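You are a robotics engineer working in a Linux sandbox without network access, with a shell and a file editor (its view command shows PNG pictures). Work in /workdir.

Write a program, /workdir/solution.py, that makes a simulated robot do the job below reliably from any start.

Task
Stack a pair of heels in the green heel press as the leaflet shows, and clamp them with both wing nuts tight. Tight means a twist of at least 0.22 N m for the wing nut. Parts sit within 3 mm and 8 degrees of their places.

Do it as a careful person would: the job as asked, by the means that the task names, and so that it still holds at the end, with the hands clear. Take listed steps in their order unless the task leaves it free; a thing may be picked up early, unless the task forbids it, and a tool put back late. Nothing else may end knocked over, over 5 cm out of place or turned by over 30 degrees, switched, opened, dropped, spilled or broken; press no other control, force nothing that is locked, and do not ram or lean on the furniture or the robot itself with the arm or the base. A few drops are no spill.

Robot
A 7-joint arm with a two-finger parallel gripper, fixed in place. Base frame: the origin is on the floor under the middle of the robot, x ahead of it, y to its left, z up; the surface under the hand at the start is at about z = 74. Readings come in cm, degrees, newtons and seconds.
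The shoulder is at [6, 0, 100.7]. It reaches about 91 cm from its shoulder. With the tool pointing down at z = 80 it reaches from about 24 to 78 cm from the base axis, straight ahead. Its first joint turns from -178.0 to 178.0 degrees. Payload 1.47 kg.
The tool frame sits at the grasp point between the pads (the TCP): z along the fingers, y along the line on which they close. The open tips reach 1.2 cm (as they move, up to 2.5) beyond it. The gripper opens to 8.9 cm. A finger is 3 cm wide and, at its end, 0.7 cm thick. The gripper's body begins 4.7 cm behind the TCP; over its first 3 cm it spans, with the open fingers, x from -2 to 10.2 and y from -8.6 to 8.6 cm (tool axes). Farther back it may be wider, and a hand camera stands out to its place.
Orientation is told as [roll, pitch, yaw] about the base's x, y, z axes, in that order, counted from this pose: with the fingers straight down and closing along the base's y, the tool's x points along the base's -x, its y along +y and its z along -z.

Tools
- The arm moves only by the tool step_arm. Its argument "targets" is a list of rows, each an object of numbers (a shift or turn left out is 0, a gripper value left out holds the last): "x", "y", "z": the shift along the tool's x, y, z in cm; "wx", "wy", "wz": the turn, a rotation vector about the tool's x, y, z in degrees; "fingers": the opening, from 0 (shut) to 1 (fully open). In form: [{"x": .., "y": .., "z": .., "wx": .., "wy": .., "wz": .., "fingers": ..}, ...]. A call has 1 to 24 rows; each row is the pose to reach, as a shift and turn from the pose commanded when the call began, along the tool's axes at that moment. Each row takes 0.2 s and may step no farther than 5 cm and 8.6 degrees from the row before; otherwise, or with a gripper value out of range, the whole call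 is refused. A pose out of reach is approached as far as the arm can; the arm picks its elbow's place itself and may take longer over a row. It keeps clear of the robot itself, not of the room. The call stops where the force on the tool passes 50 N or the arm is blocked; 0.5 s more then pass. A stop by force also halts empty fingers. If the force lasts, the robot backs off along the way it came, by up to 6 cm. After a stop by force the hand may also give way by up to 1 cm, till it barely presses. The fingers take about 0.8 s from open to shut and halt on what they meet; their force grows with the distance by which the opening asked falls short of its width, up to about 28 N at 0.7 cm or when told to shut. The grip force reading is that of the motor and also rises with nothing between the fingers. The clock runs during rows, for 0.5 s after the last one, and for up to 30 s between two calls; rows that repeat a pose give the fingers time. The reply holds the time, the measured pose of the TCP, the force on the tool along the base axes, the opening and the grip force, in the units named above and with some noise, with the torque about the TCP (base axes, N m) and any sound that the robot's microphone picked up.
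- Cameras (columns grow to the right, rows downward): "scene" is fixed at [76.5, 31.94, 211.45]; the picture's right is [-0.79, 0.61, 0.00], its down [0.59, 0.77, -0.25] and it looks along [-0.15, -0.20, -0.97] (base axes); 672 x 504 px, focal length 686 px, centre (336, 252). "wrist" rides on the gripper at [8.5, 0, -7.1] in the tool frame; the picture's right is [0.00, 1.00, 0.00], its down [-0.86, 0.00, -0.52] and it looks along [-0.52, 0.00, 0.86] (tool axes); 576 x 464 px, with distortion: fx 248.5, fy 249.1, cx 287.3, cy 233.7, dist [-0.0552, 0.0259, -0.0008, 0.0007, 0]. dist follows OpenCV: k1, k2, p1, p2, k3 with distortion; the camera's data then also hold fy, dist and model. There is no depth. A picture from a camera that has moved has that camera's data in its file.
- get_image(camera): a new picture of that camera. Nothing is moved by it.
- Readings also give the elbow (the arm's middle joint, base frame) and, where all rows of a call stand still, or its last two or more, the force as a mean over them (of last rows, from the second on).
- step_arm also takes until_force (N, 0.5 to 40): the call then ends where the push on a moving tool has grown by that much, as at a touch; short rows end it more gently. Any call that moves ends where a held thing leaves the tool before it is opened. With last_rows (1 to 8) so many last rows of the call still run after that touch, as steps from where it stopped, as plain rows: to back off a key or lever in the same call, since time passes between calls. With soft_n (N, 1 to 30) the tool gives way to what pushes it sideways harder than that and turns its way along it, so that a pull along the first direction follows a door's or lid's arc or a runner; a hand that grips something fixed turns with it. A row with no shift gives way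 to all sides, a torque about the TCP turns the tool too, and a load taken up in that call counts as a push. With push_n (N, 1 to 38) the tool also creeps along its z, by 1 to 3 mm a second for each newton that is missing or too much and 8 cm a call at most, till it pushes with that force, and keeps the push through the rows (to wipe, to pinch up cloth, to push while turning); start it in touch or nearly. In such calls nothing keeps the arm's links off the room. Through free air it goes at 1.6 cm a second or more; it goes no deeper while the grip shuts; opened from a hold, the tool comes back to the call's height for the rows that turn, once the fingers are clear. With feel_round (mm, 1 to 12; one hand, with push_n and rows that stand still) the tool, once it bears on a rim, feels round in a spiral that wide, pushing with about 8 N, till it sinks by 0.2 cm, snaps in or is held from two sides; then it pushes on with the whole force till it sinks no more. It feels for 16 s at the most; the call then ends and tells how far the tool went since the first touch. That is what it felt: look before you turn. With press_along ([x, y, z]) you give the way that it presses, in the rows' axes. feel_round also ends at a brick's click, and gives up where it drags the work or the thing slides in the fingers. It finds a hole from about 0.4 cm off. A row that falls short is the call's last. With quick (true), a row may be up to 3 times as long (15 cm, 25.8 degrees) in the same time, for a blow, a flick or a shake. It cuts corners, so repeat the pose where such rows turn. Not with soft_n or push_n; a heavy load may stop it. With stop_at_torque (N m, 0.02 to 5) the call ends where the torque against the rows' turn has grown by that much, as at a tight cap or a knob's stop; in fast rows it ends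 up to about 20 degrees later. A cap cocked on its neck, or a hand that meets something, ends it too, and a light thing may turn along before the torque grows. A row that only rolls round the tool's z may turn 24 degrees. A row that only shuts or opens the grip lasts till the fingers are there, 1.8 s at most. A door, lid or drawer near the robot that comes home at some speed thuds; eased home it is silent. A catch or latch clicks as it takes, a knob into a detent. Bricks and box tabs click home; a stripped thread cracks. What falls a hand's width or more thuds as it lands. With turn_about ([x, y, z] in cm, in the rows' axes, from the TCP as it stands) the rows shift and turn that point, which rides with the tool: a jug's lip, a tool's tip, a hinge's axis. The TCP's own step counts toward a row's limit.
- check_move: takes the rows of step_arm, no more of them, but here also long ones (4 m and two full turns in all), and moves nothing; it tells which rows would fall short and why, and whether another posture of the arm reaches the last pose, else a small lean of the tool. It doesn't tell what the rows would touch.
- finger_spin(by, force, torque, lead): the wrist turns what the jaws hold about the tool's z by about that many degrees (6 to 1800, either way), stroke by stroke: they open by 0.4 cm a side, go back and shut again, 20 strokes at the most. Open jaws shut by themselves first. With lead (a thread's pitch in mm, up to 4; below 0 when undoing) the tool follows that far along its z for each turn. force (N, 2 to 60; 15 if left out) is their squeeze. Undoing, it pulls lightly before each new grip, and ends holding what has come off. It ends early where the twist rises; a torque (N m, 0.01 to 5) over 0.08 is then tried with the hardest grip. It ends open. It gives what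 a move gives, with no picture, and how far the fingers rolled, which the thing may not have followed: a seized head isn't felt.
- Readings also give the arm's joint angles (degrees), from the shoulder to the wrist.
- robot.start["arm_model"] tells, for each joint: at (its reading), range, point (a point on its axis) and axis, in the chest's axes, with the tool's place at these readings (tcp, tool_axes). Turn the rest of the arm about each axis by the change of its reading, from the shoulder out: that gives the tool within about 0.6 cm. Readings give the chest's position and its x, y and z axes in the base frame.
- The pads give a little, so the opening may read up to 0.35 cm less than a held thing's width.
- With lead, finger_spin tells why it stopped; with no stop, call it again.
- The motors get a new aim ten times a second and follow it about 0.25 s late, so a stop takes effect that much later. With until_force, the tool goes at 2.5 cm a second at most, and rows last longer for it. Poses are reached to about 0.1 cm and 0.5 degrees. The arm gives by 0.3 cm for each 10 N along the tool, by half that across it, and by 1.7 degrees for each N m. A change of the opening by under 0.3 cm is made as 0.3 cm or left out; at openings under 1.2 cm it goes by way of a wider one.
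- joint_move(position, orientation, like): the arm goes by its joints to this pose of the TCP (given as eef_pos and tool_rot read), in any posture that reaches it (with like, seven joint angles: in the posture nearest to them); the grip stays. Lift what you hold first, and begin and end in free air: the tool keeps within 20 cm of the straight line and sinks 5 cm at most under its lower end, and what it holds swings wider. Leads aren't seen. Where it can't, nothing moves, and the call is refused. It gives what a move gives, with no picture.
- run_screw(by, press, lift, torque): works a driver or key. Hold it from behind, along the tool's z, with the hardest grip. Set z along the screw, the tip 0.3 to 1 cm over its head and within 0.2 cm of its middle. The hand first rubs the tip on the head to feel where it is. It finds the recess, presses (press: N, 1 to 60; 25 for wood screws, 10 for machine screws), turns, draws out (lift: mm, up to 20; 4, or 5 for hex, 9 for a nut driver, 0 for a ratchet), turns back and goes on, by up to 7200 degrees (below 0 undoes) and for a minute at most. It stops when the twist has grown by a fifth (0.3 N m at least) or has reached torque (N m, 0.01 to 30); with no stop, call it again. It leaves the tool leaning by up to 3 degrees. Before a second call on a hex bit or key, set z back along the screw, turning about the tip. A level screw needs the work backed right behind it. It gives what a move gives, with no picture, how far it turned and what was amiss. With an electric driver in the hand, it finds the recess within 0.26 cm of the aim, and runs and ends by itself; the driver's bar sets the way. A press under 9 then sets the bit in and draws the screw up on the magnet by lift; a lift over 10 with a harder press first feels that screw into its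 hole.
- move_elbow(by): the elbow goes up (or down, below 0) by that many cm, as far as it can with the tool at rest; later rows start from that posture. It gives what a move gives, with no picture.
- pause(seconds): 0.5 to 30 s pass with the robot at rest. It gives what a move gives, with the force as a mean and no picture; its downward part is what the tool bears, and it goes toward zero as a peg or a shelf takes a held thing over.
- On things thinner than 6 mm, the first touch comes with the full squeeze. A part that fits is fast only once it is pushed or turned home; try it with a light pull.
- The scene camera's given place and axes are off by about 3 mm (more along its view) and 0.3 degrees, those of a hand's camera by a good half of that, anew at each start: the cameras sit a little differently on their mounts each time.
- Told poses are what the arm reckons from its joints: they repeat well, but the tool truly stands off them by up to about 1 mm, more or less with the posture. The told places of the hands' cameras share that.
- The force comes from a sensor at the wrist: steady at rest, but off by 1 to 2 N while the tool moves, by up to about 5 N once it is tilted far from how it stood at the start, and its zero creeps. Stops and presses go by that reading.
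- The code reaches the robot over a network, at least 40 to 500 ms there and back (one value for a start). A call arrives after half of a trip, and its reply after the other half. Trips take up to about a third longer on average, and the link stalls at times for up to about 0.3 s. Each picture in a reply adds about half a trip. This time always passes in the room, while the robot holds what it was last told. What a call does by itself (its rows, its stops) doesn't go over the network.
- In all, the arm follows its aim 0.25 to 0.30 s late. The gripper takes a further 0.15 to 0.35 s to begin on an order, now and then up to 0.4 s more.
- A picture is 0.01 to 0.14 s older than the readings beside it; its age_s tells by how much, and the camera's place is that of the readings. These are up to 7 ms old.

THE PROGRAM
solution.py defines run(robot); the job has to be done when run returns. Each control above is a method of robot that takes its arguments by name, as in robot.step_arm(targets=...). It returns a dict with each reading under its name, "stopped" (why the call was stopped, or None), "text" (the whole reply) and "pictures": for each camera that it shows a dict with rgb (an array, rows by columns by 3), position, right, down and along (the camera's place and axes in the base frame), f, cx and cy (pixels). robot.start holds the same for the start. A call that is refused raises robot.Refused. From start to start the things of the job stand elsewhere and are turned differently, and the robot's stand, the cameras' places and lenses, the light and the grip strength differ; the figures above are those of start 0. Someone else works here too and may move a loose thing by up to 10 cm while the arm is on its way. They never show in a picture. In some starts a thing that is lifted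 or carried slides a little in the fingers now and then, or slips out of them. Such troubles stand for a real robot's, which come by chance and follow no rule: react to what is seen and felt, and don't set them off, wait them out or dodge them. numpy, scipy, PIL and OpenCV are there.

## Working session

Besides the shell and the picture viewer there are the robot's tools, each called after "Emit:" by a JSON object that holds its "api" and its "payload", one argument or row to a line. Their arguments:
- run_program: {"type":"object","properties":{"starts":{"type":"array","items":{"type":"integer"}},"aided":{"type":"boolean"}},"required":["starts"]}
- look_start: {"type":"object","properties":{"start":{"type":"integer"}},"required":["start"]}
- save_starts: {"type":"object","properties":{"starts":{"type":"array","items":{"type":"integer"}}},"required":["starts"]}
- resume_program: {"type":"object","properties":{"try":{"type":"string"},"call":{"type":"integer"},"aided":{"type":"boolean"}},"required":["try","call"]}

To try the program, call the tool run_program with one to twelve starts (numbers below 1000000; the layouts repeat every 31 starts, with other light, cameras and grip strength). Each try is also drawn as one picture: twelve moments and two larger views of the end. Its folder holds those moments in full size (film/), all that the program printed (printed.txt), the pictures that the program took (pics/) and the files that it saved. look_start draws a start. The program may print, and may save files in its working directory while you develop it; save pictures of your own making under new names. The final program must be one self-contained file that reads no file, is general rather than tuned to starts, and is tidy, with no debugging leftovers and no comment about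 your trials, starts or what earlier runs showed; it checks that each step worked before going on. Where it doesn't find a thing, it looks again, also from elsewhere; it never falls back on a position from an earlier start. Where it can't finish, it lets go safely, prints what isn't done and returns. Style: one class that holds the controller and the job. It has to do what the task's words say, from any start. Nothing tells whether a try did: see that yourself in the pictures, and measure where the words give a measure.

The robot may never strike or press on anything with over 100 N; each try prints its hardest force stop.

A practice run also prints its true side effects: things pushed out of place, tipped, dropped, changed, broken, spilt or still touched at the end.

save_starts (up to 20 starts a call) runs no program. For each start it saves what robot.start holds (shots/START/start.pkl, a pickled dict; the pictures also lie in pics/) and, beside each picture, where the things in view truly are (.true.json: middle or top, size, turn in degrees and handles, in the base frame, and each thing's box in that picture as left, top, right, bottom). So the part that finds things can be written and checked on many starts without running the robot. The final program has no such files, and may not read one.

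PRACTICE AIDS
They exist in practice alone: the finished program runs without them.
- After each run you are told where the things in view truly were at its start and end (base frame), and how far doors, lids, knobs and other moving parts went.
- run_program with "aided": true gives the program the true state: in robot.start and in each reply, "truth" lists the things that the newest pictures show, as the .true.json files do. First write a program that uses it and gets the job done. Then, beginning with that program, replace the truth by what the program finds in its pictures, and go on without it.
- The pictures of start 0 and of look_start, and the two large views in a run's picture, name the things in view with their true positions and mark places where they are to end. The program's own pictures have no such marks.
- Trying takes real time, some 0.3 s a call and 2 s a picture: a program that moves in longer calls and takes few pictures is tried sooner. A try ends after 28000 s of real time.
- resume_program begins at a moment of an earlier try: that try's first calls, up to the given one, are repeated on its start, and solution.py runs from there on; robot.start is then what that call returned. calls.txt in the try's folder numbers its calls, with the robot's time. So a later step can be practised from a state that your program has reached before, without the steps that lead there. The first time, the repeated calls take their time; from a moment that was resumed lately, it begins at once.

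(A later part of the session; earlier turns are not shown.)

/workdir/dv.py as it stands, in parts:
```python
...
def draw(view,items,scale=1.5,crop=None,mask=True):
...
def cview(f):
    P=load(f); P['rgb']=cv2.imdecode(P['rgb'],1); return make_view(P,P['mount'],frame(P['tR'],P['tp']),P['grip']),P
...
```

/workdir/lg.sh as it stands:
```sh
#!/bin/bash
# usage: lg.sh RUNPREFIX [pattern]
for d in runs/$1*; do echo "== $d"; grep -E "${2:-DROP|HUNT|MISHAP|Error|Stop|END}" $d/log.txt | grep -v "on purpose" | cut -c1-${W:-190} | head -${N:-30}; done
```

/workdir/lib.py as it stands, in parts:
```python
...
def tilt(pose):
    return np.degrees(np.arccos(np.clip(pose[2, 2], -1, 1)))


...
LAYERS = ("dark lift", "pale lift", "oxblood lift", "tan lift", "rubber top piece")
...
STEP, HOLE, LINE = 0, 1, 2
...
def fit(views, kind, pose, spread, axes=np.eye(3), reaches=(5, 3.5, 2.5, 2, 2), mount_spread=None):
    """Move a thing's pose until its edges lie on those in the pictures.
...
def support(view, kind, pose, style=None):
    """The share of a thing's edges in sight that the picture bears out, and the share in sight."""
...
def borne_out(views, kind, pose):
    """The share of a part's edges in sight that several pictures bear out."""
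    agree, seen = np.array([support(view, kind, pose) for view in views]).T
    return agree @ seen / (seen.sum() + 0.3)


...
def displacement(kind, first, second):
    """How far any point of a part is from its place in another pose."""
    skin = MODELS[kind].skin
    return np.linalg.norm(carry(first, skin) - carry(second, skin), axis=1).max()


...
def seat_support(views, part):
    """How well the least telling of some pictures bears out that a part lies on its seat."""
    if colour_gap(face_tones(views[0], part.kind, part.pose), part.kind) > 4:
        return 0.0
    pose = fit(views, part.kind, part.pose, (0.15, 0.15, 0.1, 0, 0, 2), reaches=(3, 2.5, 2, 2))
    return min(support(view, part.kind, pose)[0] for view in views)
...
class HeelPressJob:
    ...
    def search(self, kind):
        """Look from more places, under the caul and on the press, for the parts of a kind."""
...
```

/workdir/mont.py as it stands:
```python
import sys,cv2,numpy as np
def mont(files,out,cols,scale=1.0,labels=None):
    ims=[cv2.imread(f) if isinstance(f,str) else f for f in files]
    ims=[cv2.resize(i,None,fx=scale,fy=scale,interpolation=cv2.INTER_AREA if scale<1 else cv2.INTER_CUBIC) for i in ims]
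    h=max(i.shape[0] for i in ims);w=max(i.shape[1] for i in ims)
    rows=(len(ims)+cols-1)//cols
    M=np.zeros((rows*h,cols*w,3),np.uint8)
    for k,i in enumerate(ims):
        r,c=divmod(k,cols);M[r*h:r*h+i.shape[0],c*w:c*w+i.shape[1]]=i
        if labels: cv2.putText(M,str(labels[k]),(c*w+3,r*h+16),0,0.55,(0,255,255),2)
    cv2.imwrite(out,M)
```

Emit:
{"api": "run_program", "payload": {
  "starts": [210,211,212,213,214,215,216,217,218,219,220,221]
}}

```text
start 210: the program ran to its end; ended at 1409 s after 680 calls; force stops 0; side effects: none; picture: runs/052_start210/film.png
truly, at the start (base frame, cm): dark lift middle [57.4, -0.5, 74.4], turned 163.0 degrees; dark lift middle [72.9, -35.5, 74.4], turned -4.0 degrees; pale lift middle [53.1, -26.5, 74.4], turned 8.0 degrees; pale lift middle [66.8, 1.5, 74.4], turned -91.0 degrees; oxblood lift middle [36.9, -23.7, 74.4], turned 87.0 degrees; oxblood lift middle [36.1, -0.5, 74.4], turned 121.0 degrees; tan lift middle [53.4, -13.1, 74.4], turned -167.0 degrees; tan lift middle [65.2, -37.3, 74.4], turned -91.0 degrees; rubber top piece middle [54.5, 7.8, 74.4], turned 13.0 degrees; rubber top piece middle [45.8, -39.2, 74.4], turned -160.0 degrees; wooden caul middle [41.9, -4.2, 74.6], turned 67.0 degrees; pressure bar middle [76.4, -11.8, 75.6], turned -90.0 degrees; wing nut middle [74.8, 5.5, 74.8], turned 101.0 degrees; wing nut middle [53.2, -42.9, 74.8], turned -81.0 degrees; right toe half middle [49.2, 20.9, 76.2], turned -90.0 degrees; bar rest middle [73.1, -11.8, 74.6], turned -90.0 degrees
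truly, at the end (base frame, cm): dark lift middle [62.0, -14.0, 76.0], turned -90.0 degrees; dark lift middle [62.1, -21.9, 76.0], turned -90.0 degrees; pale lift middle [61.9, -14.0, 76.8], turned -90.0 degrees; pale lift middle [61.9, -21.9, 76.8], turned -90.0 degrees; oxblood lift middle [61.8, -22.0, 77.6], turned -89.0 degrees; oxblood lift middle [61.8, -14.0, 77.6], turned -90.0 degrees; tan lift middle [61.6, -14.0, 78.4], turned -90.0 degrees; tan lift middle [61.5, -21.9, 78.4], turned -90.0 degrees; rubber top piece middle [61.4, -22.0, 79.2], turned -91.0 degrees; rubber top piece middle [61.5, -14.0, 79.2], turned -90.0 degrees; wooden caul middle [61.5, -18.1, 80.2], turned -90.0 degrees; pressure bar middle [61.5, -18.1, 81.2], turned 90.0 degrees; wing nut middle [61.5, -7.5, 82.7], turned 107.0 degrees; wing nut middle [61.5, -28.5, 82.7], turned 89.0 degrees; bar rest middle [73.1, -11.8, 74.6], turned -90.0 degrees; leaflet middle [89.6, -18.0, 87.3], turned -90.0 degrees
Trying again: the dark lift slipped out of the fingers.

start 211: the program ran to its end; ended at 1871 s after 860 calls; force stops 0; side effects: none; picture: runs/052_start211/film.png
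truly, at the start (base frame, cm): dark lift middle [57.1, -0.6, 74.4], turned 83.0 degrees; dark lift middle [69.4, -43.3, 74.4], turned -52.0 degrees; pale lift middle [42.1, -37.4, 74.4], turned 59.0 degrees; pale lift middle [39.0, -13.1, 74.4], turned -79.0 degrees; oxblood lift middle [63.8, -52.7, 74.4], turned 163.0 degrees; oxblood lift middle [53.5, -34.1, 74.4], turned 77.0 degrees; tan lift middle [46.6, -14.1, 74.4], turned 16.0 degrees; tan lift middle [51.8, -49.8, 74.4], turned -60.0 degrees; rubber top piece middle [76.2, -1.7, 74.4], turned 27.0 degrees; rubber top piece middle [40.6, -47.5, 74.4], turned 72.0 degrees; wooden caul middle [62.3, -2.6, 74.6], turned 74.0 degrees; pressure bar middle [77.3, -28.0, 75.6], turned -90.0 degrees; wing nut middle [72.3, -15.2, 74.8], turned -31.0 degrees; wing nut middle [71.6, -53.8, 74.8], turned -71.0 degrees; right toe half middle [49.2, 10.9, 76.2], turned -90.0 degrees; cone spindle middle [50.0, 32.4, 76.6], turned 90.0 degrees
truly, at the end (base frame, cm): dark lift middle [62.1, -31.9, 76.0], turned -90.0 degrees; dark lift middle [62.0, -24.0, 76.0], turned -90.0 degrees; pale lift middle [61.9, -32.0, 76.8], turned -90.0 degrees; pale lift middle [61.8, -24.0, 76.8], turned -92.0 degrees; oxblood lift middle [61.7, -23.9, 77.6], turned -90.0 degrees; oxblood lift middle [61.8, -32.0, 77.6], turned -90.0 degrees; tan lift middle [61.6, -31.9, 78.4], turned -90.0 degrees; tan lift middle [61.5, -23.9, 78.4], turned -90.0 degrees; rubber top piece middle [61.4, -23.9, 79.2], turned -90.0 degrees; rubber top piece middle [61.5, -31.9, 79.2], turned -90.0 degrees; wooden caul middle [61.5, -27.9, 80.2], turned -90.0 degrees; pressure bar middle [61.6, -28.0, 81.2], turned -90.0 degrees; wing nut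 middle [61.5, -38.5, 82.7], turned 88.0 degrees; wing nut middle [61.5, -17.5, 82.7], turned 110.0 degrees; bar rest middle [75.9, -27.8, 74.6], turned -90.0 degrees; leaflet middle [90.3, -27.8, 87.3], turned -90.0 degrees
Trying again: the pressure bar slipped out of the fingers.
Trying again: the fingers met something beside the pressure bar.
Trying again: the pressure bar slipped out of the fingers.
Trying again: there was no room to grip the pressure bar.
Trying again: there was no room to grip the pressure bar.
Trying again: the fingers missed the wing nut.

start 212: the program ran to its end; ended at 1595 s after 704 calls; force stops 0; side effects: none; picture: runs/052_start212/film.png
truly, at the start (base frame, cm): dark lift middle [73.4, 18.2, 74.4], turned 85.0 degrees; dark lift middle [41.1, -8.2, 74.4], turned -156.0 degrees; pale lift middle [36.6, 32.3, 74.4], turned 150.0 degrees; pale lift middle [55.7, 19.7, 74.4], turned 164.0 degrees; oxblood lift middle [36.8, 13.7, 74.4], turned 126.0 degrees; oxblood lift middle [91.0, 3.7, 74.4], turned 174.0 degrees; tan lift middle [63.5, 13.4, 74.4], turned -16.0 degrees; tan lift middle [41.5, 4.3, 74.4], turned -124.0 degrees; rubber top piece middle [80.6, -3.5, 74.4], turned -33.0 degrees; rubber top piece middle [47.0, 13.0, 74.4], turned -170.0 degrees; wooden caul middle [48.4, 15.3, 75.4], turned -161.0 degrees; pressure bar middle [61.3, -10.1, 75.6], turned -176.0 degrees; wing nut middle [82.5, -13.1, 74.8], turned 148.0 degrees; wing nut middle [29.4, -2.0, 74.8], turned -26.0 degrees; bar rest middle [61.0, -6.8, 74.6], turned -176.0 degrees; leaflet middle [57.0, -24.6, 87.3], turned 180.0 degrees
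truly, at the end (base frame, cm): dark lift middle [53.0, 3.0, 76.0], turned -180.0 degrees; dark lift middle [61.0, 3.0, 76.0], turned 180.0 degrees; pale lift middle [61.0, 3.2, 76.8], turned 180.0 degrees; pale lift middle [53.0, 3.2, 76.8], turned -180.0 degrees; oxblood lift middle [61.0, 3.3, 77.6], turned 180.0 degrees; oxblood lift middle [53.0, 3.3, 77.6], turned 180.0 degrees; tan lift middle [61.0, 3.5, 78.4], turned 180.0 degrees; tan lift middle [53.0, 3.4, 78.4], turned 180.0 degrees; rubber top piece middle [61.0, 3.6, 79.2], turned 180.0 degrees; rubber top piece middle [53.0, 3.5, 79.2], turned 180.0 degrees; wooden caul middle [57.0, 3.5, 80.2], turned -180.0 degrees; pressure bar middle [57.1, 3.5, 81.2], turned -180.0 degrees; wing nut middle [67.5, 3.5, 82.7], turned 128.0 degrees; wing nut middle [46.5, 3.5, 82.7], turned 132.0 degrees; bar rest middle [61.0, -6.8, 74.6], turned -176.0 degrees; leaflet middle [57.0, -24.6, 87.3], turned 180.0 degrees
Trying again: the rubber top piece does not lie on its seat.
Trying again: the rubber top piece does not lie on its seat.

start 213: the program ran to its end; ended at 1300 s after 585 calls; force stops 0; side effects: none; picture: runs/052_start213/film.png
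truly, at the start (base frame, cm): dark lift middle [48.3, 31.5, 74.4], turned -128.0 degrees; dark lift middle [25.9, -3.4, 74.4], turned -132.0 degrees; pale lift middle [44.6, 18.7, 74.4], turned -136.0 degrees; pale lift middle [61.5, 32.5, 74.4], turned 171.0 degrees; oxblood lift middle [35.2, 11.6, 74.4], turned 179.0 degrees; oxblood lift middle [72.1, 11.4, 74.4], turned -89.0 degrees; tan lift middle [69.3, 31.7, 74.4], turned 157.0 degrees; tan lift middle [26.3, 9.4, 74.4], turned 43.0 degrees; rubber top piece middle [72.2, 1.7, 74.4], turned 129.0 degrees; rubber top piece middle [64.2, -0.6, 74.4], turned 56.0 degrees; wooden caul middle [52.7, 19.0, 75.1], turned -11.0 degrees; pressure bar middle [52.0, -7.3, 75.6], turned 180.0 degrees; wing nut middle [80.2, -5.3, 74.8], turned -137.0 degrees; wing nut middle [35.6, -3.0, 74.8], turned 15.0 degrees; leaflet middle [52.0, -19.6, 87.3], turned 180.0 degrees; bar rest middle [52.0, -4.0, 74.6], turned 180.0 degrees
truly, at the end (base frame, cm): dark lift middle [48.0, 8.0, 76.0], turned 178.0 degrees; dark lift middle [56.0, 8.0, 76.0], turned 180.0 degrees; pale lift middle [48.0, 8.2, 76.8], turned -179.0 degrees; pale lift middle [56.0, 8.2, 76.8], turned -179.0 degrees; oxblood lift middle [48.0, 8.3, 77.6], turned -180.0 degrees; oxblood lift middle [56.0, 8.3, 77.6], turned -179.0 degrees; tan lift middle [56.0, 8.5, 78.4], turned -179.0 degrees; tan lift middle [48.0, 8.5, 78.4], turned -180.0 degrees; rubber top piece middle [56.0, 8.6, 79.2], turned -180.0 degrees; rubber top piece middle [48.1, 8.5, 79.2], turned -180.0 degrees; wooden caul middle [52.0, 8.5, 80.2], turned 0.0 degrees; pressure bar middle [52.0, 8.5, 81.2], turned -180.0 degrees; wing nut middle [62.5, 8.5, 82.7], turned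 133.0 degrees; wing nut middle [41.5, 8.5, 82.7], turned 138.0 degrees; bar rest middle [52.0, -4.0, 74.6], turned -180.0 degrees; leaflet middle [52.0, -19.6, 87.3], turned 180.0 degrees

start 214: the program ran to its end; ended at 1299 s after 636 calls; force stops 0; side effects: none; picture: runs/052_start214/film.png
truly, at the start (base frame, cm): dark lift middle [74.2, -6.7, 74.4], turned -27.0 degrees; dark lift middle [26.6, 11.7, 74.4], turned -24.0 degrees; pale lift middle [38.7, 4.3, 74.4], turned -13.0 degrees; pale lift middle [72.4, 9.0, 74.4], turned 92.0 degrees; oxblood lift middle [32.3, -9.9, 74.4], turned -120.0 degrees; oxblood lift middle [49.9, 16.3, 74.4], turned 39.0 degrees; tan lift middle [58.6, 7.0, 74.4], turned 13.0 degrees; tan lift middle [35.1, 14.4, 74.4], turned -27.0 degrees; rubber top piece middle [70.2, -16.8, 74.4], turned 7.0 degrees; rubber top piece middle [50.6, 6.0, 74.4], turned 169.0 degrees; wooden caul middle [43.7, 8.2, 75.4], turned 142.0 degrees; pressure bar middle [51.7, -20.0, 75.6], turned 178.0 degrees; wing nut middle [67.7, 0.9, 74.8], turned 15.0 degrees; wing nut middle [29.2, -3.2, 74.8], turned -1.0 degrees; leaflet middle [56.1, -34.1, 87.3], turned 178.0 degrees; bar rest middle [51.8, -16.7, 74.6], turned 178.0 degrees
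truly, at the end (base frame, cm): dark lift middle [48.1, -7.0, 76.0], turned -180.0 degrees; dark lift middle [56.1, -7.0, 76.0], turned -180.0 degrees; pale lift middle [56.1, -6.9, 76.8], turned -180.0 degrees; pale lift middle [48.1, -6.8, 76.8], turned -180.0 degrees; oxblood lift middle [56.1, -6.7, 77.6], turned -180.0 degrees; oxblood lift middle [48.1, -6.7, 77.6], turned -180.0 degrees; tan lift middle [56.0, -6.5, 78.4], turned -180.0 degrees; tan lift middle [48.1, -6.5, 78.4], turned -180.0 degrees; rubber top piece middle [56.0, -6.5, 79.2], turned -180.0 degrees; rubber top piece middle [48.0, -6.4, 79.2], turned -180.0 degrees; wooden caul middle [52.1, -6.5, 80.2], turned -180.0 degrees; pressure bar middle [52.1, -6.5, 81.2], turned 180.0 degrees; wing nut middle [62.5, -6.5, 82.7], turned -66.0 degrees; wing nut middle [41.5, -6.5, 82.7], turned 114.0 degrees; bar rest middle [51.8, -16.7, 74.6], turned 178.0 degrees; leaflet middle [56.1, -34.1, 87.3], turned 178.0 degrees

start 215: the program ran to its end; ended at 1302 s after 702 calls; force stops 0; side effects: none; picture: runs/052_start215/film.png
truly, at the start (base frame, cm): dark lift middle [52.1, 10.6, 74.4], turned -134.0 degrees; dark lift middle [73.3, -10.3, 74.4], turned -76.0 degrees; pale lift middle [38.4, 12.2, 74.4], turned -35.0 degrees; pale lift middle [67.6, 27.4, 74.4], turned 112.0 degrees; oxblood lift middle [50.6, -7.5, 74.4], turned -2.0 degrees; oxblood lift middle [40.3, 0.2, 74.4], turned 120.0 degrees; tan lift middle [31.7, 21.6, 74.4], turned 66.0 degrees; tan lift middle [62.6, -12.7, 74.4], turned -157.0 degrees; rubber top piece middle [68.6, 40.3, 74.4], turned -66.0 degrees; rubber top piece middle [43.8, 39.0, 74.4], turned -33.0 degrees;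 wooden caul middle [41.2, 1.3, 75.4], turned -7.0 degrees; pressure bar middle [76.4, 14.5, 75.6], turned -88.0 degrees; wing nut middle [55.0, 25.7, 74.8], turned -83.0 degrees; wing nut middle [83.9, -13.9, 74.8], turned -156.0 degrees; right toe half middle [49.2, 50.9, 76.2], turned -90.0 degrees; bar rest middle [73.1, 14.4, 74.6], turned -88.0 degrees
truly, at the end (base frame, cm): dark lift middle [62.0, 16.0, 76.0], turned -90.0 degrees; dark lift middle [62.0, 8.1, 76.0], turned -89.0 degrees; pale lift middle [61.8, 8.1, 76.8], turned -89.0 degrees; pale lift middle [61.8, 16.0, 76.8], turned -91.0 degrees; oxblood lift middle [61.7, 16.0, 77.6], turned -91.0 degrees; oxblood lift middle [61.8, 8.0, 77.6], turned -89.0 degrees; tan lift middle [61.6, 16.0, 78.4], turned -91.0 degrees; tan lift middle [61.6, 8.0, 78.4], turned -89.0 degrees; rubber top piece middle [61.5, 8.0, 79.2], turned -89.0 degrees; rubber top piece middle [61.5, 16.0, 79.2], turned -91.0 degrees; wooden caul middle [61.6, 12.0, 80.2], turned 90.0 degrees; pressure bar middle [61.6, 12.1, 81.2], turned 90.0 degrees; wing nut middle [61.5, 22.5, 82.7], turned -33.0 degrees; wing nut middle [61.5, 1.5, 82.7], turned 127.0 degrees; bar rest middle [73.1, 14.4, 74.6], turned -88.0 degrees; leaflet middle [89.6, 12.0, 87.3], turned -90.0 degrees
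Trying again: the wing nut slipped out of the fingers.

start 216: the program ran to its end; ended at 1528 s after 763 calls; force stops 0; side effects: none; picture: runs/052_start216/film.png
truly, at the start (base frame, cm): dark lift middle [66.5, 19.3, 74.4], turned 121.0 degrees; dark lift middle [32.5, 1.8, 74.4], turned -125.0 degrees; pale lift middle [34.6, 26.5, 74.4], turned 50.0 degrees; pale lift middle [65.7, 33.6, 74.4], turned 139.0 degrees; oxblood lift middle [37.4, 18.1, 74.4], turned -100.0 degrees; oxblood lift middle [77.0, 23.3, 74.4], turned 96.0 degrees; tan lift middle [55.0, 25.4, 74.4], turned 89.0 degrees; tan lift middle [28.1, 14.1, 74.4], turned 107.0 degrees; rubber top piece middle [68.2, 10.4, 74.4], turned -99.0 degrees; rubber top piece middle [57.2, 16.0, 74.4], turned -69.0 degrees; wooden caul middle [35.7, 16.1, 75.4], turned 178.0 degrees; pressure bar middle [55.2, -5.4, 75.6], turned -174.0 degrees; wing nut middle [78.1, -9.8, 74.8], turned 143.0 degrees; wing nut middle [25.4, -9.9, 74.8], turned -54.0 degrees; bar rest middle [54.8, -2.1, 74.6], turned -174.0 degrees; leaflet middle [52.0, -19.6, 87.3], turned 180.0 degrees
truly, at the end (base frame, cm): dark lift middle [48.0, 8.0, 76.0], turned 178.0 degrees; dark lift middle [56.1, 8.0, 76.0], turned -180.0 degrees; pale lift middle [56.1, 8.2, 76.8], turned -180.0 degrees; pale lift middle [48.0, 8.2, 76.8], turned 178.0 degrees; oxblood lift middle [56.0, 8.4, 77.6], turned -179.0 degrees; oxblood lift middle [48.0, 8.3, 77.6], turned 178.0 degrees; tan lift middle [56.0, 8.5, 78.4], turned -179.0 degrees; tan lift middle [48.0, 8.5, 78.4], turned 178.0 degrees; rubber top piece middle [48.0, 8.5, 79.2], turned 179.0 degrees; rubber top piece middle [56.0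, 8.5, 79.2], turned -180.0 degrees; wooden caul middle [52.0, 8.5, 80.2], turned 0.0 degrees; pressure bar middle [52.1, 8.5, 81.2], turned -180.0 degrees; wing nut middle [62.5, 8.5, 82.7], turned -47.0 degrees; wing nut middle [41.5, 8.5, 82.7], turned 158.0 degrees; bar rest middle [54.8, -2.1, 74.6], turned -174.0 degrees; leaflet middle [52.0, -19.6, 87.3], turned 180.0 degrees
Trying again: the wooden caul slipped out of the fingers.
Trying again: the dark lift slipped out of the fingers.

start 217: the program ran to its end; ended at 1519 s after 777 calls; force stops 0; side effects: none; picture: runs/052_start217/film.png
truly, at the start (base frame, cm): dark lift middle [76.5, 11.8, 74.4], turned 18.0 degrees; dark lift middle [27.0, -17.0, 74.4], turned 73.0 degrees; pale lift middle [61.3, 13.1, 74.4], turned -110.0 degrees; pale lift middle [70.0, -4.6, 74.4], turned -142.0 degrees; oxblood lift middle [25.9, -7.8, 74.4], turned -116.0 degrees; oxblood lift middle [48.7, 18.4, 74.4], turned 57.0 degrees; tan lift middle [52.6, 2.0, 74.4], turned 49.0 degrees; tan lift middle [32.4, 10.7, 74.4], turned 11.0 degrees; rubber top piece middle [67.1, -12.9, 74.4], turned -78.0 degrees; rubber top piece middle [40.6, 1.3, 74.4], turned 46.0 degrees; wooden caul middle [57.9, 8.8, 75.0], turned -5.0 degrees; pressure bar middle [53.4, -20.3, 75.6], turned 176.0 degrees; wing nut middle [75.7, -16.5, 74.8], turned -10.0 degrees; wing nut middle [35.0, -13.5, 74.8], turned -168.0 degrees; leaflet middle [52.0, -34.6, 87.3], turned 180.0 degrees; bar rest middle [53.6, -17.0, 74.6], turned 176.0 degrees
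truly, at the end (base frame, cm): dark lift middle [56.0, -7.0, 76.0], turned 180.0 degrees; dark lift middle [48.1, -7.0, 76.0], turned -180.0 degrees; pale lift middle [56.0, -6.9, 76.8], turned 180.0 degrees; pale lift middle [48.1, -6.8, 76.8], turned -180.0 degrees; oxblood lift middle [48.0, -6.7, 77.6], turned 179.0 degrees; oxblood lift middle [56.0, -6.7, 77.6], turned 180.0 degrees; tan lift middle [48.0, -6.6, 78.4], turned -179.0 degrees; tan lift middle [56.0, -6.5, 78.4], turned 180.0 degrees; rubber top piece middle [56.0, -6.5, 79.2], turned 180.0 degrees; rubber top piece middle [48.0, -6.4, 79.2], turned -179.0 degrees; wooden caul middle [52.0, -6.5, 80.2], turned -180.0 degrees; pressure bar middle [52.1, -6.5, 81.2], turned 180.0 degrees; wing nut middle [62.5, -6.5, 82.7], turned 118.0 degrees; wing nut middle [41.5, -6.5, 82.7], turned -82.0 degrees; bar rest middle [53.6, -17.0, 74.6], turned 176.0 degrees; leaflet middle [52.0, -34.6, 87.3], turned 180.0 degrees
Trying again: the fingers met something beside the dark lift.
Trying again: the pale lift slipped out of the fingers.
Trying again: the fingers missed the pale lift.
Trying again: the oxblood lift slipped out of the fingers.
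Trying again: the wing nut slipped out of the fingers.
Trying again: the wing nut slipped out of the fingers.

start 218: the program ran to its end; ended at 1375 s after 622 calls; force stops 0; side effects: none; picture: runs/052_start218/film.png
truly, at the start (base frame, cm): dark lift middle [40.2, -13.9, 74.4], turned 172.0 degrees; dark lift middle [72.7, -34.1, 74.4], turned 76.0 degrees; pale lift middle [45.4, -38.8, 74.4], turned -33.0 degrees; pale lift middle [65.0, -0.8, 74.4], turned 87.0 degrees; oxblood lift middle [64.0, -43.2, 74.4], turned 175.0 degrees; oxblood lift middle [58.5, 15.5, 74.4], turned -2.0 degrees; tan lift middle [56.4, -2.5, 74.4], turned 173.0 degrees; tan lift middle [45.5, -27.7, 74.4], turned 171.0 degrees; rubber top piece middle [74.9, 2.2, 74.4], turned 137.0 degrees; rubber top piece middle [38.0, -25.5, 74.4], turned -8.0 degrees; wooden caul middle [48.5, 0.5, 74.6], turned -164.0 degrees; pressure bar middle [75.5, -16.2, 75.6], turned -85.0 degrees; wing nut middle [69.0, 10.5, 74.8], turned 131.0 degrees; wing nut middle [51.8, -21.1, 74.8], turned 163.0 degrees
truly, at the end (base frame, cm): dark lift middle [62.1, -22.0, 76.0], turned -90.0 degrees; dark lift middle [62.0, -14.1, 76.0], turned -90.0 degrees; pale lift middle [61.8, -14.0, 76.8], turned -90.0 degrees; pale lift middle [61.9, -22.0, 76.8], turned -90.0 degrees; oxblood lift middle [61.7, -22.0, 77.6], turned -90.0 degrees; oxblood lift middle [61.8, -14.0, 77.6], turned -90.0 degrees; tan lift middle [61.5, -14.0, 78.4], turned -90.0 degrees; tan lift middle [61.6, -22.0, 78.4], turned -90.0 degrees; rubber top piece middle [61.4, -14.0, 79.2], turned -90.0 degrees; rubber top piece middle [61.5, -22.0, 79.2], turned -90.0 degrees; wooden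 caul middle [61.6, -18.0, 80.2], turned -90.0 degrees; pressure bar middle [61.6, -18.0, 81.2], turned -90.0 degrees; wing nut middle [61.5, -7.5, 82.7], turned -61.0 degrees; wing nut middle [61.5, -28.5, 82.7], turned -81.0 degrees; bar rest middle [72.2, -16.5, 74.6], turned -84.0 degrees; leaflet middle [89.6, -18.0, 87.3], turned -90.0 degrees

start 219: the program ran to its end; ended at 1266 s after 576 calls; force stops 0; side effects: none; picture: runs/052_start219/film.png
truly, at the start (base frame, cm): dark lift middle [68.6, -31.3, 74.4], turned 19.0 degrees; dark lift middle [25.9, -32.7, 74.4], turned -38.0 degrees; pale lift middle [42.4, -2.3, 74.4], turned 99.0 degrees; pale lift middle [56.8, -47.6, 74.4], turned -161.0 degrees; oxblood lift middle [39.0, -22.2, 74.4], turned 131.0 degrees; oxblood lift middle [64.2, -23.3, 74.4], turned -114.0 degrees; tan lift middle [53.3, -37.3, 74.4], turned 69.0 degrees; tan lift middle [28.2, -19.1, 74.4], turned -66.0 degrees; rubber top piece middle [47.3, -53.4, 74.4], turned -149.0 degrees; rubber top piece middle [47.7, -29.4, 74.4], turned -92.0 degrees; wooden caul middle [12.6, -30.4, 74.6], turned -143.0 degrees; pressure bar middle [31.5, -48.4, 75.6], turned 137.0 degrees; wing nut middle [52.8, -63.8, 74.8], turned 166.0 degrees; wing nut middle [48.8, -12.5, 74.8], turned 156.0 degrees; bar rest middle [33.8, -46.0, 74.6], turned 137.0 degrees; leaflet middle [22.9, -57.7, 87.3], turned 135.0 degrees
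truly, at the end (base frame, cm): dark lift middle [39.7, -35.4, 76.0], turned 135.0 degrees; dark lift middle [45.3, -41.0, 76.0], turned 135.0 degrees; pale lift middle [39.7, -35.2, 76.8], turned 135.0 degrees; pale lift middle [45.4, -40.9, 76.8], turned 135.0 degrees; oxblood lift middle [39.8, -35.2, 77.6], turned 135.0 degrees; oxblood lift middle [45.5, -40.8, 77.6], turned 135.0 degrees; tan lift middle [39.9, -35.1, 78.4], turned 135.0 degrees; tan lift middle [45.6, -40.7, 78.4], turned 135.0 degrees; rubber top piece middle [45.7, -40.6, 79.2], turned 135.0 degrees; rubber top piece middle [40.0, -35.0, 79.2], turned 135.0 degrees; wooden caul middle [42.8, -37.9, 80.2], turned -45.0 degrees; pressure bar middle [42.8, -37.8, 81.2], turned -45.0 degrees; wing nut middle [50.2, -45.3, 82.7], turned -99.0 degrees; wing nut middle [35.4, -30.4, 82.7], turned 79.0 degrees; bar rest middle [33.8, -46.0, 74.6], turned 137.0 degrees; leaflet middle [22.9, -57.7, 87.3], turned 135.0 degrees

start 220: the program ran to its end; ended at 1250 s after 610 calls; force stops 0; side effects: none; picture: runs/052_start220/film.png
truly, at the start (base frame, cm): dark lift middle [71.4, 3.4, 74.4], turned 124.0 degrees; dark lift middle [26.8, -12.4, 74.4], turned 24.0 degrees; pale lift middle [42.7, 16.4, 74.4], turned 175.0 degrees; pale lift middle [76.4, -7.7, 74.4], turned 50.0 degrees; oxblood lift middle [30.6, 0.1, 74.4], turned -149.0 degrees; oxblood lift middle [36.2, 8.5, 74.4], turned 99.0 degrees; tan lift middle [62.7, 8.8, 74.4], turned 100.0 degrees; tan lift middle [39.1, 26.5, 74.4], turned -3.0 degrees; rubber top piece middle [78.1, 12.2, 74.4], turned -107.0 degrees; rubber top piece middle [54.3, 7.2, 74.4], turned 134.0 degrees; wooden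 caul middle [57.9, 19.9, 75.0], turned 132.0 degrees; pressure bar middle [52.0, -17.3, 75.6], turned 180.0 degrees; wing nut middle [65.6, -11.2, 74.8], turned -51.0 degrees; wing nut middle [40.1, -10.4, 74.8], turned 69.0 degrees
truly, at the end (base frame, cm): dark lift middle [48.1, -2.0, 76.0], turned -180.0 degrees; dark lift middle [56.1, -2.0, 76.0], turned 180.0 degrees; pale lift middle [56.1, -1.8, 76.8], turned 180.0 degrees; pale lift middle [48.0, -1.8, 76.8], turned -180.0 degrees; oxblood lift middle [48.0, -1.7, 77.6], turned -180.0 degrees; oxblood lift middle [56.0, -1.7, 77.6], turned -180.0 degrees; tan lift middle [48.0, -1.5, 78.4], turned -180.0 degrees; tan lift middle [56.0, -1.6, 78.4], turned -180.0 degrees; rubber top piece middle [48.0, -1.4, 79.2], turned -180.0 degrees; rubber top piece middle [56.0, -1.5, 79.2], turned -180.0 degrees; wooden caul middle [51.9, -1.5, 80.2], turned 180.0 degrees; pressure bar middle [51.9, -1.5, 81.2], turned 0.0 degrees; wing nut middle [41.5, -1.5, 82.7], turned 117.0 degrees; wing nut middle [62.5, -1.5, 82.7], turned 123.0 degrees; bar rest middle [52.0, -14.0, 74.6], turned 180.0 degrees; leaflet middle [52.0, -29.6, 87.3], turned 180.0 degrees

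start 221: the program ran to its end; ended at 1266 s after 619 calls; force stops 0; side effects: none; picture: runs/052_start221/film.png
truly, at the start (base frame, cm): dark lift middle [86.3, 5.6, 74.4], turned -23.0 degrees; dark lift middle [36.8, -10.3, 74.4], turned -177.0 degrees; pale lift middle [73.0, 26.3, 74.4], turned 180.0 degrees; pale lift middle [72.9, 16.7, 74.4], turned 53.0 degrees; oxblood lift middle [43.2, 2.5, 74.4], turned 78.0 degrees; oxblood lift middle [83.2, 27.3, 74.4], turned -64.0 degrees; tan lift middle [44.8, 11.4, 74.4], turned 72.0 degrees; tan lift middle [57.1, 24.3, 74.4], turned 118.0 degrees; rubber top piece middle [81.8, -3.6, 74.4], turned -18.0 degrees; rubber top piece middle [57.2, 13.5, 74.4], turned -121.0 degrees; wooden caul middle [62.0, -6.2, 75.8], turned 180.0 degrees; pressure bar middle [62.0, -12.3, 75.6], turned 180.0 degrees; wing nut middle [77.7, 8.0, 74.8], turned -154.0 degrees; wing nut middle [48.5, 24.7, 74.8], turned -4.0 degrees; leaflet middle [62.0, -24.6, 87.3], turned 180.0 degrees; bar rest middle [62.0, -9.0, 74.6], turned 180.0 degrees
truly, at the end (base frame, cm): dark lift middle [66.1, 3.0, 76.0], turned -179.0 degrees; dark lift middle [58.0, 3.1, 76.0], turned 180.0 degrees; pale lift middle [66.1, 3.2, 76.8], turned -179.0 degrees; pale lift middle [58.0, 3.2, 76.8], turned 180.0 degrees; oxblood lift middle [66.1, 3.3, 77.6], turned -179.0 degrees; oxblood lift middle [58.0, 3.3, 77.6], turned 180.0 degrees; tan lift middle [58.1, 3.5, 78.4], turned 180.0 degrees; tan lift middle [66.0, 3.5, 78.4], turned -179.0 degrees; rubber top piece middle [58.0, 3.6, 79.2], turned 180.0 degrees; rubber top piece middle [66.0, 3.5, 79.2], turned -180.0 degrees; wooden caul middle [62.0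, 3.5, 80.2], turned 180.0 degrees; pressure bar middle [62.1, 3.6, 81.2], turned 180.0 degrees; wing nut middle [72.5, 3.5, 82.7], turned -51.0 degrees; wing nut middle [51.5, 3.5, 82.7], turned 127.0 degrees; bar rest middle [62.0, -9.0, 74.6], turned 180.0 degrees; leaflet middle [62.0, -24.6, 87.3], turned 180.0 degrees
```

```bash
cd /workdir; cat > t43.py <<'E'
import sys,glob,re,numpy as np
for d in sorted(glob.glob('runs/%s*'%sys.argv[1])):
    L=open(d+'/log.txt').read().split('\n'); out=[]
    idx=[i for i,l in enumerate(L) if l.startswith('  stroke')]
    for i in idx[-2:]:
        j=i-1; tz=[]
        while not L[j].startswith('  stroke'):
            m=re.search(r' T\[([^\]]*)\]',L[j])
            if m: tz.append((float(m.group(1).split(',')[2]),'torque' in L[j].split('] w')[-1]))
            j-=1
        out.append(L[i].strip()+' peak %.2f'%max(t for t,_ in tz))
    print(d[5:],' | '.join(out),'settle',sum('SETTLE' in l for l in L),'sound',sum('SOUND' in l for l in L),L[-2])
E
python3 t43.py 052; N=60 W=170 ./lg.sh 052_start212 'rubber|MISHAP|HUNT'; N=60 W=170 ./lg.sh 052_start211 'pressure bar|MISHAP|HUNT|SOUND'
```

```text
052_start210 stroke x62 T0.42 gap 0.001->0.000 True peak 0.20 | stroke x62 T0.42 gap 0.002->-0.001 True peak 0.19 settle 1 sound 0 END cpu 72
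052_start211 stroke x62 T0.42 gap 0.004->0.004 True peak 0.16 | stroke x62 T0.42 gap 0.002->0.002 True peak 0.26 settle 0 sound 0 END cpu 305
052_start212 stroke x68 T0.42 gap 0.003->0.003 True peak 0.14 | stroke x47 T0.42 gap 0.005->0.004 True peak 0.18 settle 0 sound 0 END cpu 125
052_start213 stroke x62 T0.42 gap 0.003->0.003 True peak 0.24 | stroke x41 T0.42 gap 0.003->0.003 True peak 0.13 settle 0 sound 0 END cpu 70
052_start214 stroke x42 T0.42 gap 0.003->0.003 True peak 0.12 | stroke x63 T0.42 gap 0.002->0.001 True peak 0.16 settle 0 sound 0 END cpu 78
052_start215 stroke x61 T0.42 gap 0.003->0.003 True peak 0.22 | stroke x61 T0.42 gap 0.004->0.004 True peak 0.10 settle 0 sound 1 END cpu 88
052_start216 stroke x62 T0.42 gap 0.003->0.003 True peak 0.15 | stroke x41 T0.42 gap 0.014->0.012 True peak 0.18 settle 0 sound 1 END cpu 148
052_start217 stroke x62 T0.42 gap 0.003->0.003 True peak 0.22 | stroke x41 T0.42 gap -0.002->-0.002 True peak 0.20 settle 0 sound 1 END cpu 152
052_start218 stroke x62 T0.42 gap 0.004->0.004 True peak 0.15 | stroke x61 T0.42 gap 0.003->0.003 True peak 0.19 settle 0 sound 0 END cpu 81
052_start219 stroke x50 T0.42 gap 0.004->0.003 True peak 0.20 | stroke x35 T0.42 gap 0.003->0.003 True peak 0.15 settle 0 sound 0 END cpu 58
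052_start220 stroke x41 T0.42 gap -0.002->-0.002 True peak 0.15 | stroke x62 T0.42 gap 0.003->0.003 True peak 0.16 settle 1 sound 0 END cpu 64
052_start221 stroke x51 T0.42 gap 0.003->0.002 True peak 0.13 | stroke x72 T0.42 gap 0.003->0.003 True peak 0.14 settle 0 sound 0 END cpu 68
== runs/052_start212
FETCH rubber top piece at call 244 cpu 54
  grasp rubber top piece (80.64 -3.58 73.99 y-32.9 t0.0) tool y-33 lean 12 span 4.7 open 6.2 cost 3 final True 
    grip rubber top piece [-0.67  0.01  2.69] up [ 0.18 -0.   -0.98] x [ 0.98 -0.01  0.18] shift 0.16 final True agree 0.84 
    grip rubber top piece [-0.94  0.02  2.67] up [ 0.15 -0.   -0.99] x [ 0.99 -0.01  0.15] shift 0.30 final True agree 0.81 
    grip rubber top piece [-0.92  0.04  2.67] up [ 0.14 -0.01 -0.99] x [ 0.99 -0.01  0.14] shift 0.05 final True agree 0.81 
MISHAP the rubber top piece does not lie on its seat
HUNT rubber top piece views 4 (61.12 3.59 78.77 y-178.3 t2.9) cpu 9  call 284
FETCH rubber top piece at call 284 cpu 74
  grasp rubber top piece (47.10 13.04 73.99 y-169.3 t0.0) tool y11 lean 0 span 4.7 open 5.4 cost 29 final True 
    grip rubber top piece [-0.08 -0.03  2.46] up [-0.03  0.   -1.  ] x [-1.    0.01  0.03] shift 0.14 final True agree 0.87 
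    grip rubber top piece [-0.05 -0.01  2.47] up [-0.03 -0.   -1.  ] x [-1.    0.01  0.03] shift 0.04 final True agree 0.84 
MISHAP the rubber top piece does not lie on its seat
HUNT rubber top piece views 4 (53.19 3.61 78.91 y-178.9 t4.4) cpu 9  call 322
FETCH rubber top piece at call 322 cpu 97
  grasp rubber top piece (53.19 3.61 78.91 y-178.9 t4.4) tool y1 lean 4 span 4.7 open 6.2 cost 4 final True 
    grip rubber top piece [ 0.04 -0.01  2.69] up [ 0.01 -0.   -1.  ] x [-1.   -0.01 -0.01] shift 0.13 final True agree 0.80 
    grip rubber top piece [-0.04 -0.02  2.73] up [ 0.02 -0.01 -1.  ] x [-1.   -0.01 -0.02] shift 0.11 final True agree 0.81 
== runs/052_start211
FETCH pressure bar at call 350 cpu 59
  grasp pressure bar (77.35 -27.91 75.37 y90.0 t1.2) tool y-91 lean 26 span 2.0 open 2.7 cost 48 final True 
    grip pressure bar [-3.02 -0.06  1.94] up [ 0.39 -0.1  -0.92] x [-0.92 -0.04 -0.38] shift 0.54 final True agree 0.82 
MISHAP the pressure bar slipped out of the fingers
HUNT pressure bar views 4 (68.96 -31.82 76.44 y106.3 t81.6) cpu 16  call 375
FETCH pressure bar at call 375 cpu 90
  grasp pressure bar (68.96 -31.82 76.44 y106.3 t81.6) tool y60 lean 0 span 3.4 open 4.1 cost 84 final False 
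MISHAP the fingers met something beside the pressure bar
HUNT pressure bar views 4 (69.07 -31.75 76.43 y-73.6 t89.3) cpu 9  call 394
FETCH pressure bar at call 394 cpu 140
  grasp pressure bar (69.07 -31.75 76.43 y-73.6 t89.3) tool y-15 lean 0 span 5.5 open 7.0 cost 88 final False 
MISHAP the pressure bar slipped out of the fingers
FETCH pressure bar at call 417 cpu 187
MISHAP there was no room to grip the pressure bar
FETCH pressure bar at call 436 cpu 195
MISHAP there was no room to grip the pressure bar
HUNT pressure bar views 4 False cpu 16 False call 452
FETCH pressure bar at call 464 cpu 229
  grasp pressure bar (70.13 -32.63 74.07 y90.2 t0.0) tool y90 lean 0 span 2.0 open 3.1 cost 25 final True 
    grip pressure bar [-1.94  0.07  2.58] up [-0.  0. -1.] x [ 1. -0. -0.] shift 0.14 final True agree 0.85 
    grip pressure bar [-1.96  0.01  2.57] up [-0.  0. -1.] x [ 1. -0. -0.] shift 0.08 final True agree 0.88 
MISHAP the fingers missed the wing nut
HUNT wing nut views 4 (75.49 -6.73 74.93 y-30.0 t89.6) cpu 11  call 510
```

```bash
cd /workdir && tail -22 runs/052_start215/log.txt | cut -c1-250 | head -16; grep -B8 "not lie on" runs/052_start212/log.txt | grep picture; cat > t44.py <<'E'
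from dv import *
import sys
# all second looks
for d in sorted(glob.glob('runs/052*')):
    L=open(d+'/log.txt').read().split('\n')
    for i,l in enumerate(L):
        if l.endswith('picture') and "{'fingers': 1.0}" in L[i-1] and not any('HUNT' in x for x in L[i:i+14]) or l.endswith('picture') and 'not lie' in L[i+1]:
            j=max(j for j in range(i) if L[j].endswith('picture'))
            if "'z': -" not in L[j-1] or 'fingers' not in L[j-2] or 'MISHAP' in L[j-2]+L[j-3]: continue
            V=[cview(f"{d}/c{int(L[x].split('#')[1].split()[0]):04d}.pkl") for x in (j,i)]
            if not V[1][1]['stacked']: continue
            k,seat=V[1][1]['stacked'][-1]; vs=[v for v,_ in V]
            p=fit(vs,k,seat,(0.15,0.15,0.1,0,0,2),reaches=(3,2.5,2,2))
            print(d[-3:],L[j].split()[0],L[i].split()[0],k[:6],'%.2f'%seat_support(vs[:1],SimpleNamespace(kind=k,pose=seat)),np.array([support(v,k,p) for v in vs]).ravel(),(p-seat)[:3,3])
E
python3 t44.py | head -60
```

```text
      #685 step (23, {'wz': 16.0}) {'stop_at_torque': np.float64(0.52)} t1274 [61.5, 22.56, 84.64] [-0.2, 0.1, -53.7] F[-0.7, -0.2, 0.7] T[0.04, -0.1, 0.23] w1.60 stopped in row 6: the torque grew by the amount asked; the commanded p
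      #686 step (1, {'fingers': 0.65})  t1276 [61.49, 22.57, 84.64] [-0.2, 0.1, -53.7] F[-0.4, 0.1, 0.4] T[-0.02, -0.08, 0.01] w5.80 
  stroke x61 T0.42 gap 0.003->0.003 True
      #687 step (1, {'wz': -10.01})  t1276 [61.51, 22.57, 84.65] [-0.2, 0.0, -43.9] F[-0.4, 0.0, 0.4] T[-0.01, -0.07, 0.01] w5.80 
      #688 step (2, {'y': -0.04, 'wx': -0.2, 'wz': -0.18})  t1277 [61.54, 22.55, 84.63] [-0.2, 0.1, -43.9] F[-0.5, -0.2, 0.1] T[0.02, -0.1, 0.0] w5.80 
      #689 step (1, {'fingers': 0.0})  t1279 [61.5, 22.56, 84.61] [0.0, 0.1, -43.9] F[0.5, 0.1, 0.2] T[0.09, -0.17, -0.01] w1.68 
      #690 step (12, {'wz': 28.75}) {'stop_at_torque': 0.09} t1281 [61.53, 22.51, 84.61] [-0.1, 0.1, -52.1] F[-0.3, 0.1, 0.3] T[0.02, -0.05, -0.13] w1.60 stopped in row 6: the torque grew by the amount asked; the commanded p
      #691 step (23, {'wz': 16.0}) {'stop_at_torque': np.float64(0.55)} t1283 [61.52, 22.54, 84.61] [-0.3, 0.0, -54.4] F[0.0, 0.1, 0.3] T[-0.02, -0.04, 0.22] w1.63 stopped in row 6: the torque grew by the amount asked; the commanded p
      #692 step (1, {'fingers': 0.65})  t1285 [61.52, 22.54, 84.61] [-0.3, 0.0, -54.5] F[-0.3, 0.4, 0.2] T[-0.06, -0.07, 0.01] w5.80 
  stroke x61 T0.42 gap 0.003->0.003 True
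      #693 step (3, {'z': -2.64})  t1286 [61.51, 22.5, 87.3] [-0.3, 0.0, -54.5] F[-0.7, 0.0, 0.3] T[-0.01, -0.12, 0.0] w5.80 
      #694 step (1, {'fingers': 0.65})  t1287 [61.51, 22.51, 87.27] [-0.3, 0.0, -54.5] F[-0.7, 0.0, 0.2] T[-0.01, -0.12, 0.0] w5.80 
      #695 join   t1288 [61.36, 1.46, 90.18] [0.2, -0.1, -63.0] F[-0.7, -0.4, 0.4] T[0.04, -0.12, 0.02] w5.80  q [   1   19    1  103    0   57 -115] dq 1
      #696 step (12, {'x': 0.04, 'y': 0.08, 'z': 5.22, 'wx': 0.2, 'wy': 0.1, 'wz': 0.24}) {'until_force': 5} t1292 [61.5, 1.55, 84.98] [0.1, -0.1, -63.5] F[-0.7, 0.0, 0.4] T[-0.02, -0.12, 0.02] w5.80 
      #697 step (2, {'y': -0.07, 'z': 0.32, 'wx': 0.1, 'wy': 0.1, 'wz': -0.26})  t1292 [61.48, 1.56, 84.66] [-0.1, 0.3, -63.5] F[-0.3, -0.1, 0.4] T[0.02, -0.06, 0.02] w5.80 
      #698 step (1, {'fingers': 0.0})  t1294 [61.51, 1.58, 84.67] [0.0, 0.3, -63.3] F[0.9, 0.5, 0.4] T[-0.03, -0.09, 0.03] w1.68 
      #267 picture
      #270 picture
      #305 picture
      #308 picture
210 #99 #103 dark l 0.68 [0.67 1.   0.73 1.  ] [ 0.03  0.06 -0.01]
211 #60 #64 dark l 0.67 [0.62 1.   0.77 1.  ] [ 0.06  0.06 -0.05]
211 #190 #193 oxbloo 0.64 [0.64 1.   0.8  1.  ] [ 0.05  0.04 -0.02]
211 #301 #304 rubber 0.63 [0.63 1.   0.54 1.  ] [ 0.06  0.01 -0.09]
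212 #267 #270 rubber 0.54 [0.54 1.   0.38 1.  ] [-0.    0.02 -0.05]
212 #305 #308 rubber 0.70 [0.68 1.   0.35 1.  ] [ 0.03 -0.03 -0.04]
212 #340 #343 rubber 0.58 [0.54 1.   0.52 1.  ] [ 0.06 -0.05 -0.02]
212 #384 #387 pressu 0.66 [0.66 1.   0.66 0.92] [ 0.08  0.01 -0.04]
213 #232 #235 rubber 0.62 [0.62 1.   0.5  1.  ] [-0.02 -0.06 -0.07]
213 #256 #259 rubber 0.67 [0.67 1.   0.58 1.  ] [ 0.02 -0.02 -0.06]
214 #243 #246 rubber 0.65 [0.63 1.   0.63 1.  ] [-0.01 -0.08 -0.01]
214 #267 #270 rubber 0.65 [0.63 1.   0.5  1.  ] [-0.03 -0.04 -0.01]
215 #58 #62 dark l 0.68 [0.6  1.   0.73 1.  ] [ 0.06  0.07 -0.02]
215 #279 #282 rubber 0.68 [0.67 1.   0.55 1.  ] [ 0.05  0.01 -0.03]
216 #111 #115 dark l 0.65 [0.65 1.   0.69 1.  ] [ 0.02 -0.01 -0.05]
216 #240 #243 oxbloo 0.67 [0.67 1.   0.77 1.  ] [ 0.04 -0.04 -0.05]
216 #306 #309 rubber 0.67 [0.68 1.   0.74 1.  ] [-0.05 -0.05 -0.03]
219 #238 #241 rubber 0.57 [0.58 1.   0.59 1.  ] [ 0.03 -0.01 -0.1 ]
219 #261 #264 rubber 0.60 [0.59 1.   0.47 1.  ] [ 0.06 -0.03 -0.08]
220 #258 #261 rubber 0.70 [0.7  1.   0.64 1.  ] [ 0.04 -0.03 -0.04]
```

```bash
cd /workdir && ls runs/050_start205/c02[67]*; cat > t45.py <<'E'
from dv import *
C=[('050_start205',264,267)]
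for d in sorted(glob.glob('runs/052*')):
    L=open(d+'/log.txt').read().split('\n')
    for i,l in enumerate(L):
        if l.endswith('picture') and "{'fingers': 1.0}" in L[i-1] and not any('HUNT' in x for x in L[i:i+14]) or l.endswith('picture') and 'not lie' in L[i+1]:
            j=max(j for j in range(i) if L[j].endswith('picture'))
            if "'z': -" not in L[j-1] or 'fingers' not in L[j-2] or 'MISHAP' in L[j-2]+L[j-3]: continue
            C.append((d[5:],*[int(L[x].split('#')[1].split()[0]) for x in (j,i)]))
ims=[]
for d,a,b in C:
    V=[cview(f"runs/{d}/c{x:04d}.pkl") for x in (a,b)]
    k,seat=V[1][1]['stacked'][-1]; vs=[v for v,_ in V]
    p=fit(vs,k,seat,(0.15,0.15,0.1,0,0,2),reaches=(3,2.5,2,2))
    q=fit(vs,k,seat,(0.5,0.5,0.5,4,4,4),reaches=(9,7,5,4,3,2.5,2))
    print(d[-3:],a,k[:6],'narrow',np.array([support(v,k,p)[0] for v in vs]),'%.2f'%borne_out(vs,k,p),'step',np.array([support(v,k,p,STEP)[0] for v in vs]),'wide',np.array([support(v,k,q)[0] for v in vs]),(q-seat)[:3,3],'%.1f disp %.2f'%(tilt(q),displacement(k,q,seat)))
    if d[-3:] in('205','212') and k==LAYERS[4]:
        for v in vs: v.rgb=np.clip(255*(v.rgb/255)**.7,0,255); ims.append(draw(v,[(k,p)],3,(seat[:3,3],50),False))
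cv2.imwrite('v/a.png',np.vstack([np.hstack(ims[0::2]),np.hstack(ims[1::2])]))
E
python3 t45.py
```

```text
runs/050_start205/c0264.pkl
runs/050_start205/c0267.pkl
runs/050_start205/c0269.pkl
runs/050_start205/c0272.pkl
runs/050_start205/c0275.pkl
runs/050_start205/c0278.pkl
205 264 rubber narrow [0.35 0.26] 0.27 step [0.44 0.32] wide [0.65 0.52] [-0.09 -0.56  0.28] 9.2 disp 0.94
210 99 dark l narrow [0.67 0.73] 0.61 step [0.8  0.74] wide [0.5  0.67] [ 0.08  0.1  -0.02] 3.0 disp 0.30
211 60 dark l narrow [0.62 0.77] 0.60 step [0.75 0.77] wide [0.64 0.78] [ 0.06  0.06 -0.07] 0.9 disp 0.14
211 190 oxbloo narrow [0.64 0.8 ] 0.62 step [0.79 0.8 ] wide [0.66 0.81] [ 0.04  0.03 -0.03] 0.9 disp 0.09
211 301 rubber narrow [0.63 0.54] 0.51 step [0.76 0.66] wide [0.63 0.58] [ 0.07  0.01 -0.11] 1.5 disp 0.19
212 267 rubber narrow [0.54 0.38] 0.40 step [0.66 0.49] wide [0.65 0.43] [-0.    0.01 -0.1 ] 5.6 disp 0.39
212 305 rubber narrow [0.68 0.35] 0.45 step [0.77 0.45] wide [0.61 0.44] [ 0.09 -0.06 -0.13] 7.7 disp 0.54
212 340 rubber narrow [0.54 0.52] 0.46 step [0.64 0.61] wide [0.56 0.53] [ 0.11 -0.06 -0.03] 4.4 disp 0.30
212 384 pressu narrow [0.66 0.66] 0.57 step [0.88 0.83] wide [0.66 0.7 ] [ 0.08 -0.02 -0.05] 2.2 disp 0.15
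213 232 rubber narrow [0.62 0.5 ] 0.49 step [0.67 0.6 ] wide [0.6 0.5] [ 0.01 -0.06 -0.11] 3.2 disp 0.24
213 256 rubber narrow [0.67 0.58] 0.54 step [0.72 0.7 ] wide [0.68 0.63] [ 0.03 -0.03 -0.05] 1.5 disp 0.14
214 243 rubber narrow [0.63 0.63] 0.55 step [0.65 0.73] wide [0.63 0.67] [-0.01 -0.1   0.04] 1.8 disp 0.16
214 267 rubber narrow [0.63 0.5 ] 0.49 step [0.68 0.55] wide [0.65 0.43] [ 0.   -0.05 -0.1 ] 7.0 disp 0.47
215 58 dark l narrow [0.6  0.73] 0.58 step [0.73 0.74] wide [0.48 0.7 ] [ 0.11  0.11 -0.04] 2.3 disp 0.34
215 279 rubber narrow [0.67 0.55] 0.53 step [0.73 0.68] wide [0.68 0.55] [ 0.05  0.04 -0.13] 4.3 disp 0.35
216 111 dark l narrow [0.65 0.69] 0.58 step [0.8 0.7] wide [0.57 0.55] [ 0.11 -0.05 -0.07] 6.9 disp 0.49
216 240 oxbloo narrow [0.67 0.77] 0.62 step [0.81 0.8 ] wide [0.68 0.8 ] [ 0.03 -0.04 -0.06] 1.0 disp 0.12
216 306 rubber narrow [0.68 0.74] 0.62 step [0.68 0.83] wide [0.69 0.75] [ 0.01 -0.05 -0.06] 1.4 disp 0.15
219 238 rubber narrow [0.58 0.59] 0.51 step [0.62 0.71] wide [0.56 0.65] [ 0.02 -0.02 -0.11] 1.7 disp 0.19
219 261 rubber narrow [0.59 0.47] 0.46 step [0.66 0.54] wide [0.6  0.44] [ 0.08 -0.07 -0.18] 8.5 disp 0.60
220 258 rubber narrow [0.7  0.64] 0.58 step [0.71 0.7 ] wide [0.68 0.69] [ 0.04 -0.03 -0.02] 1.4 disp 0.12
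```

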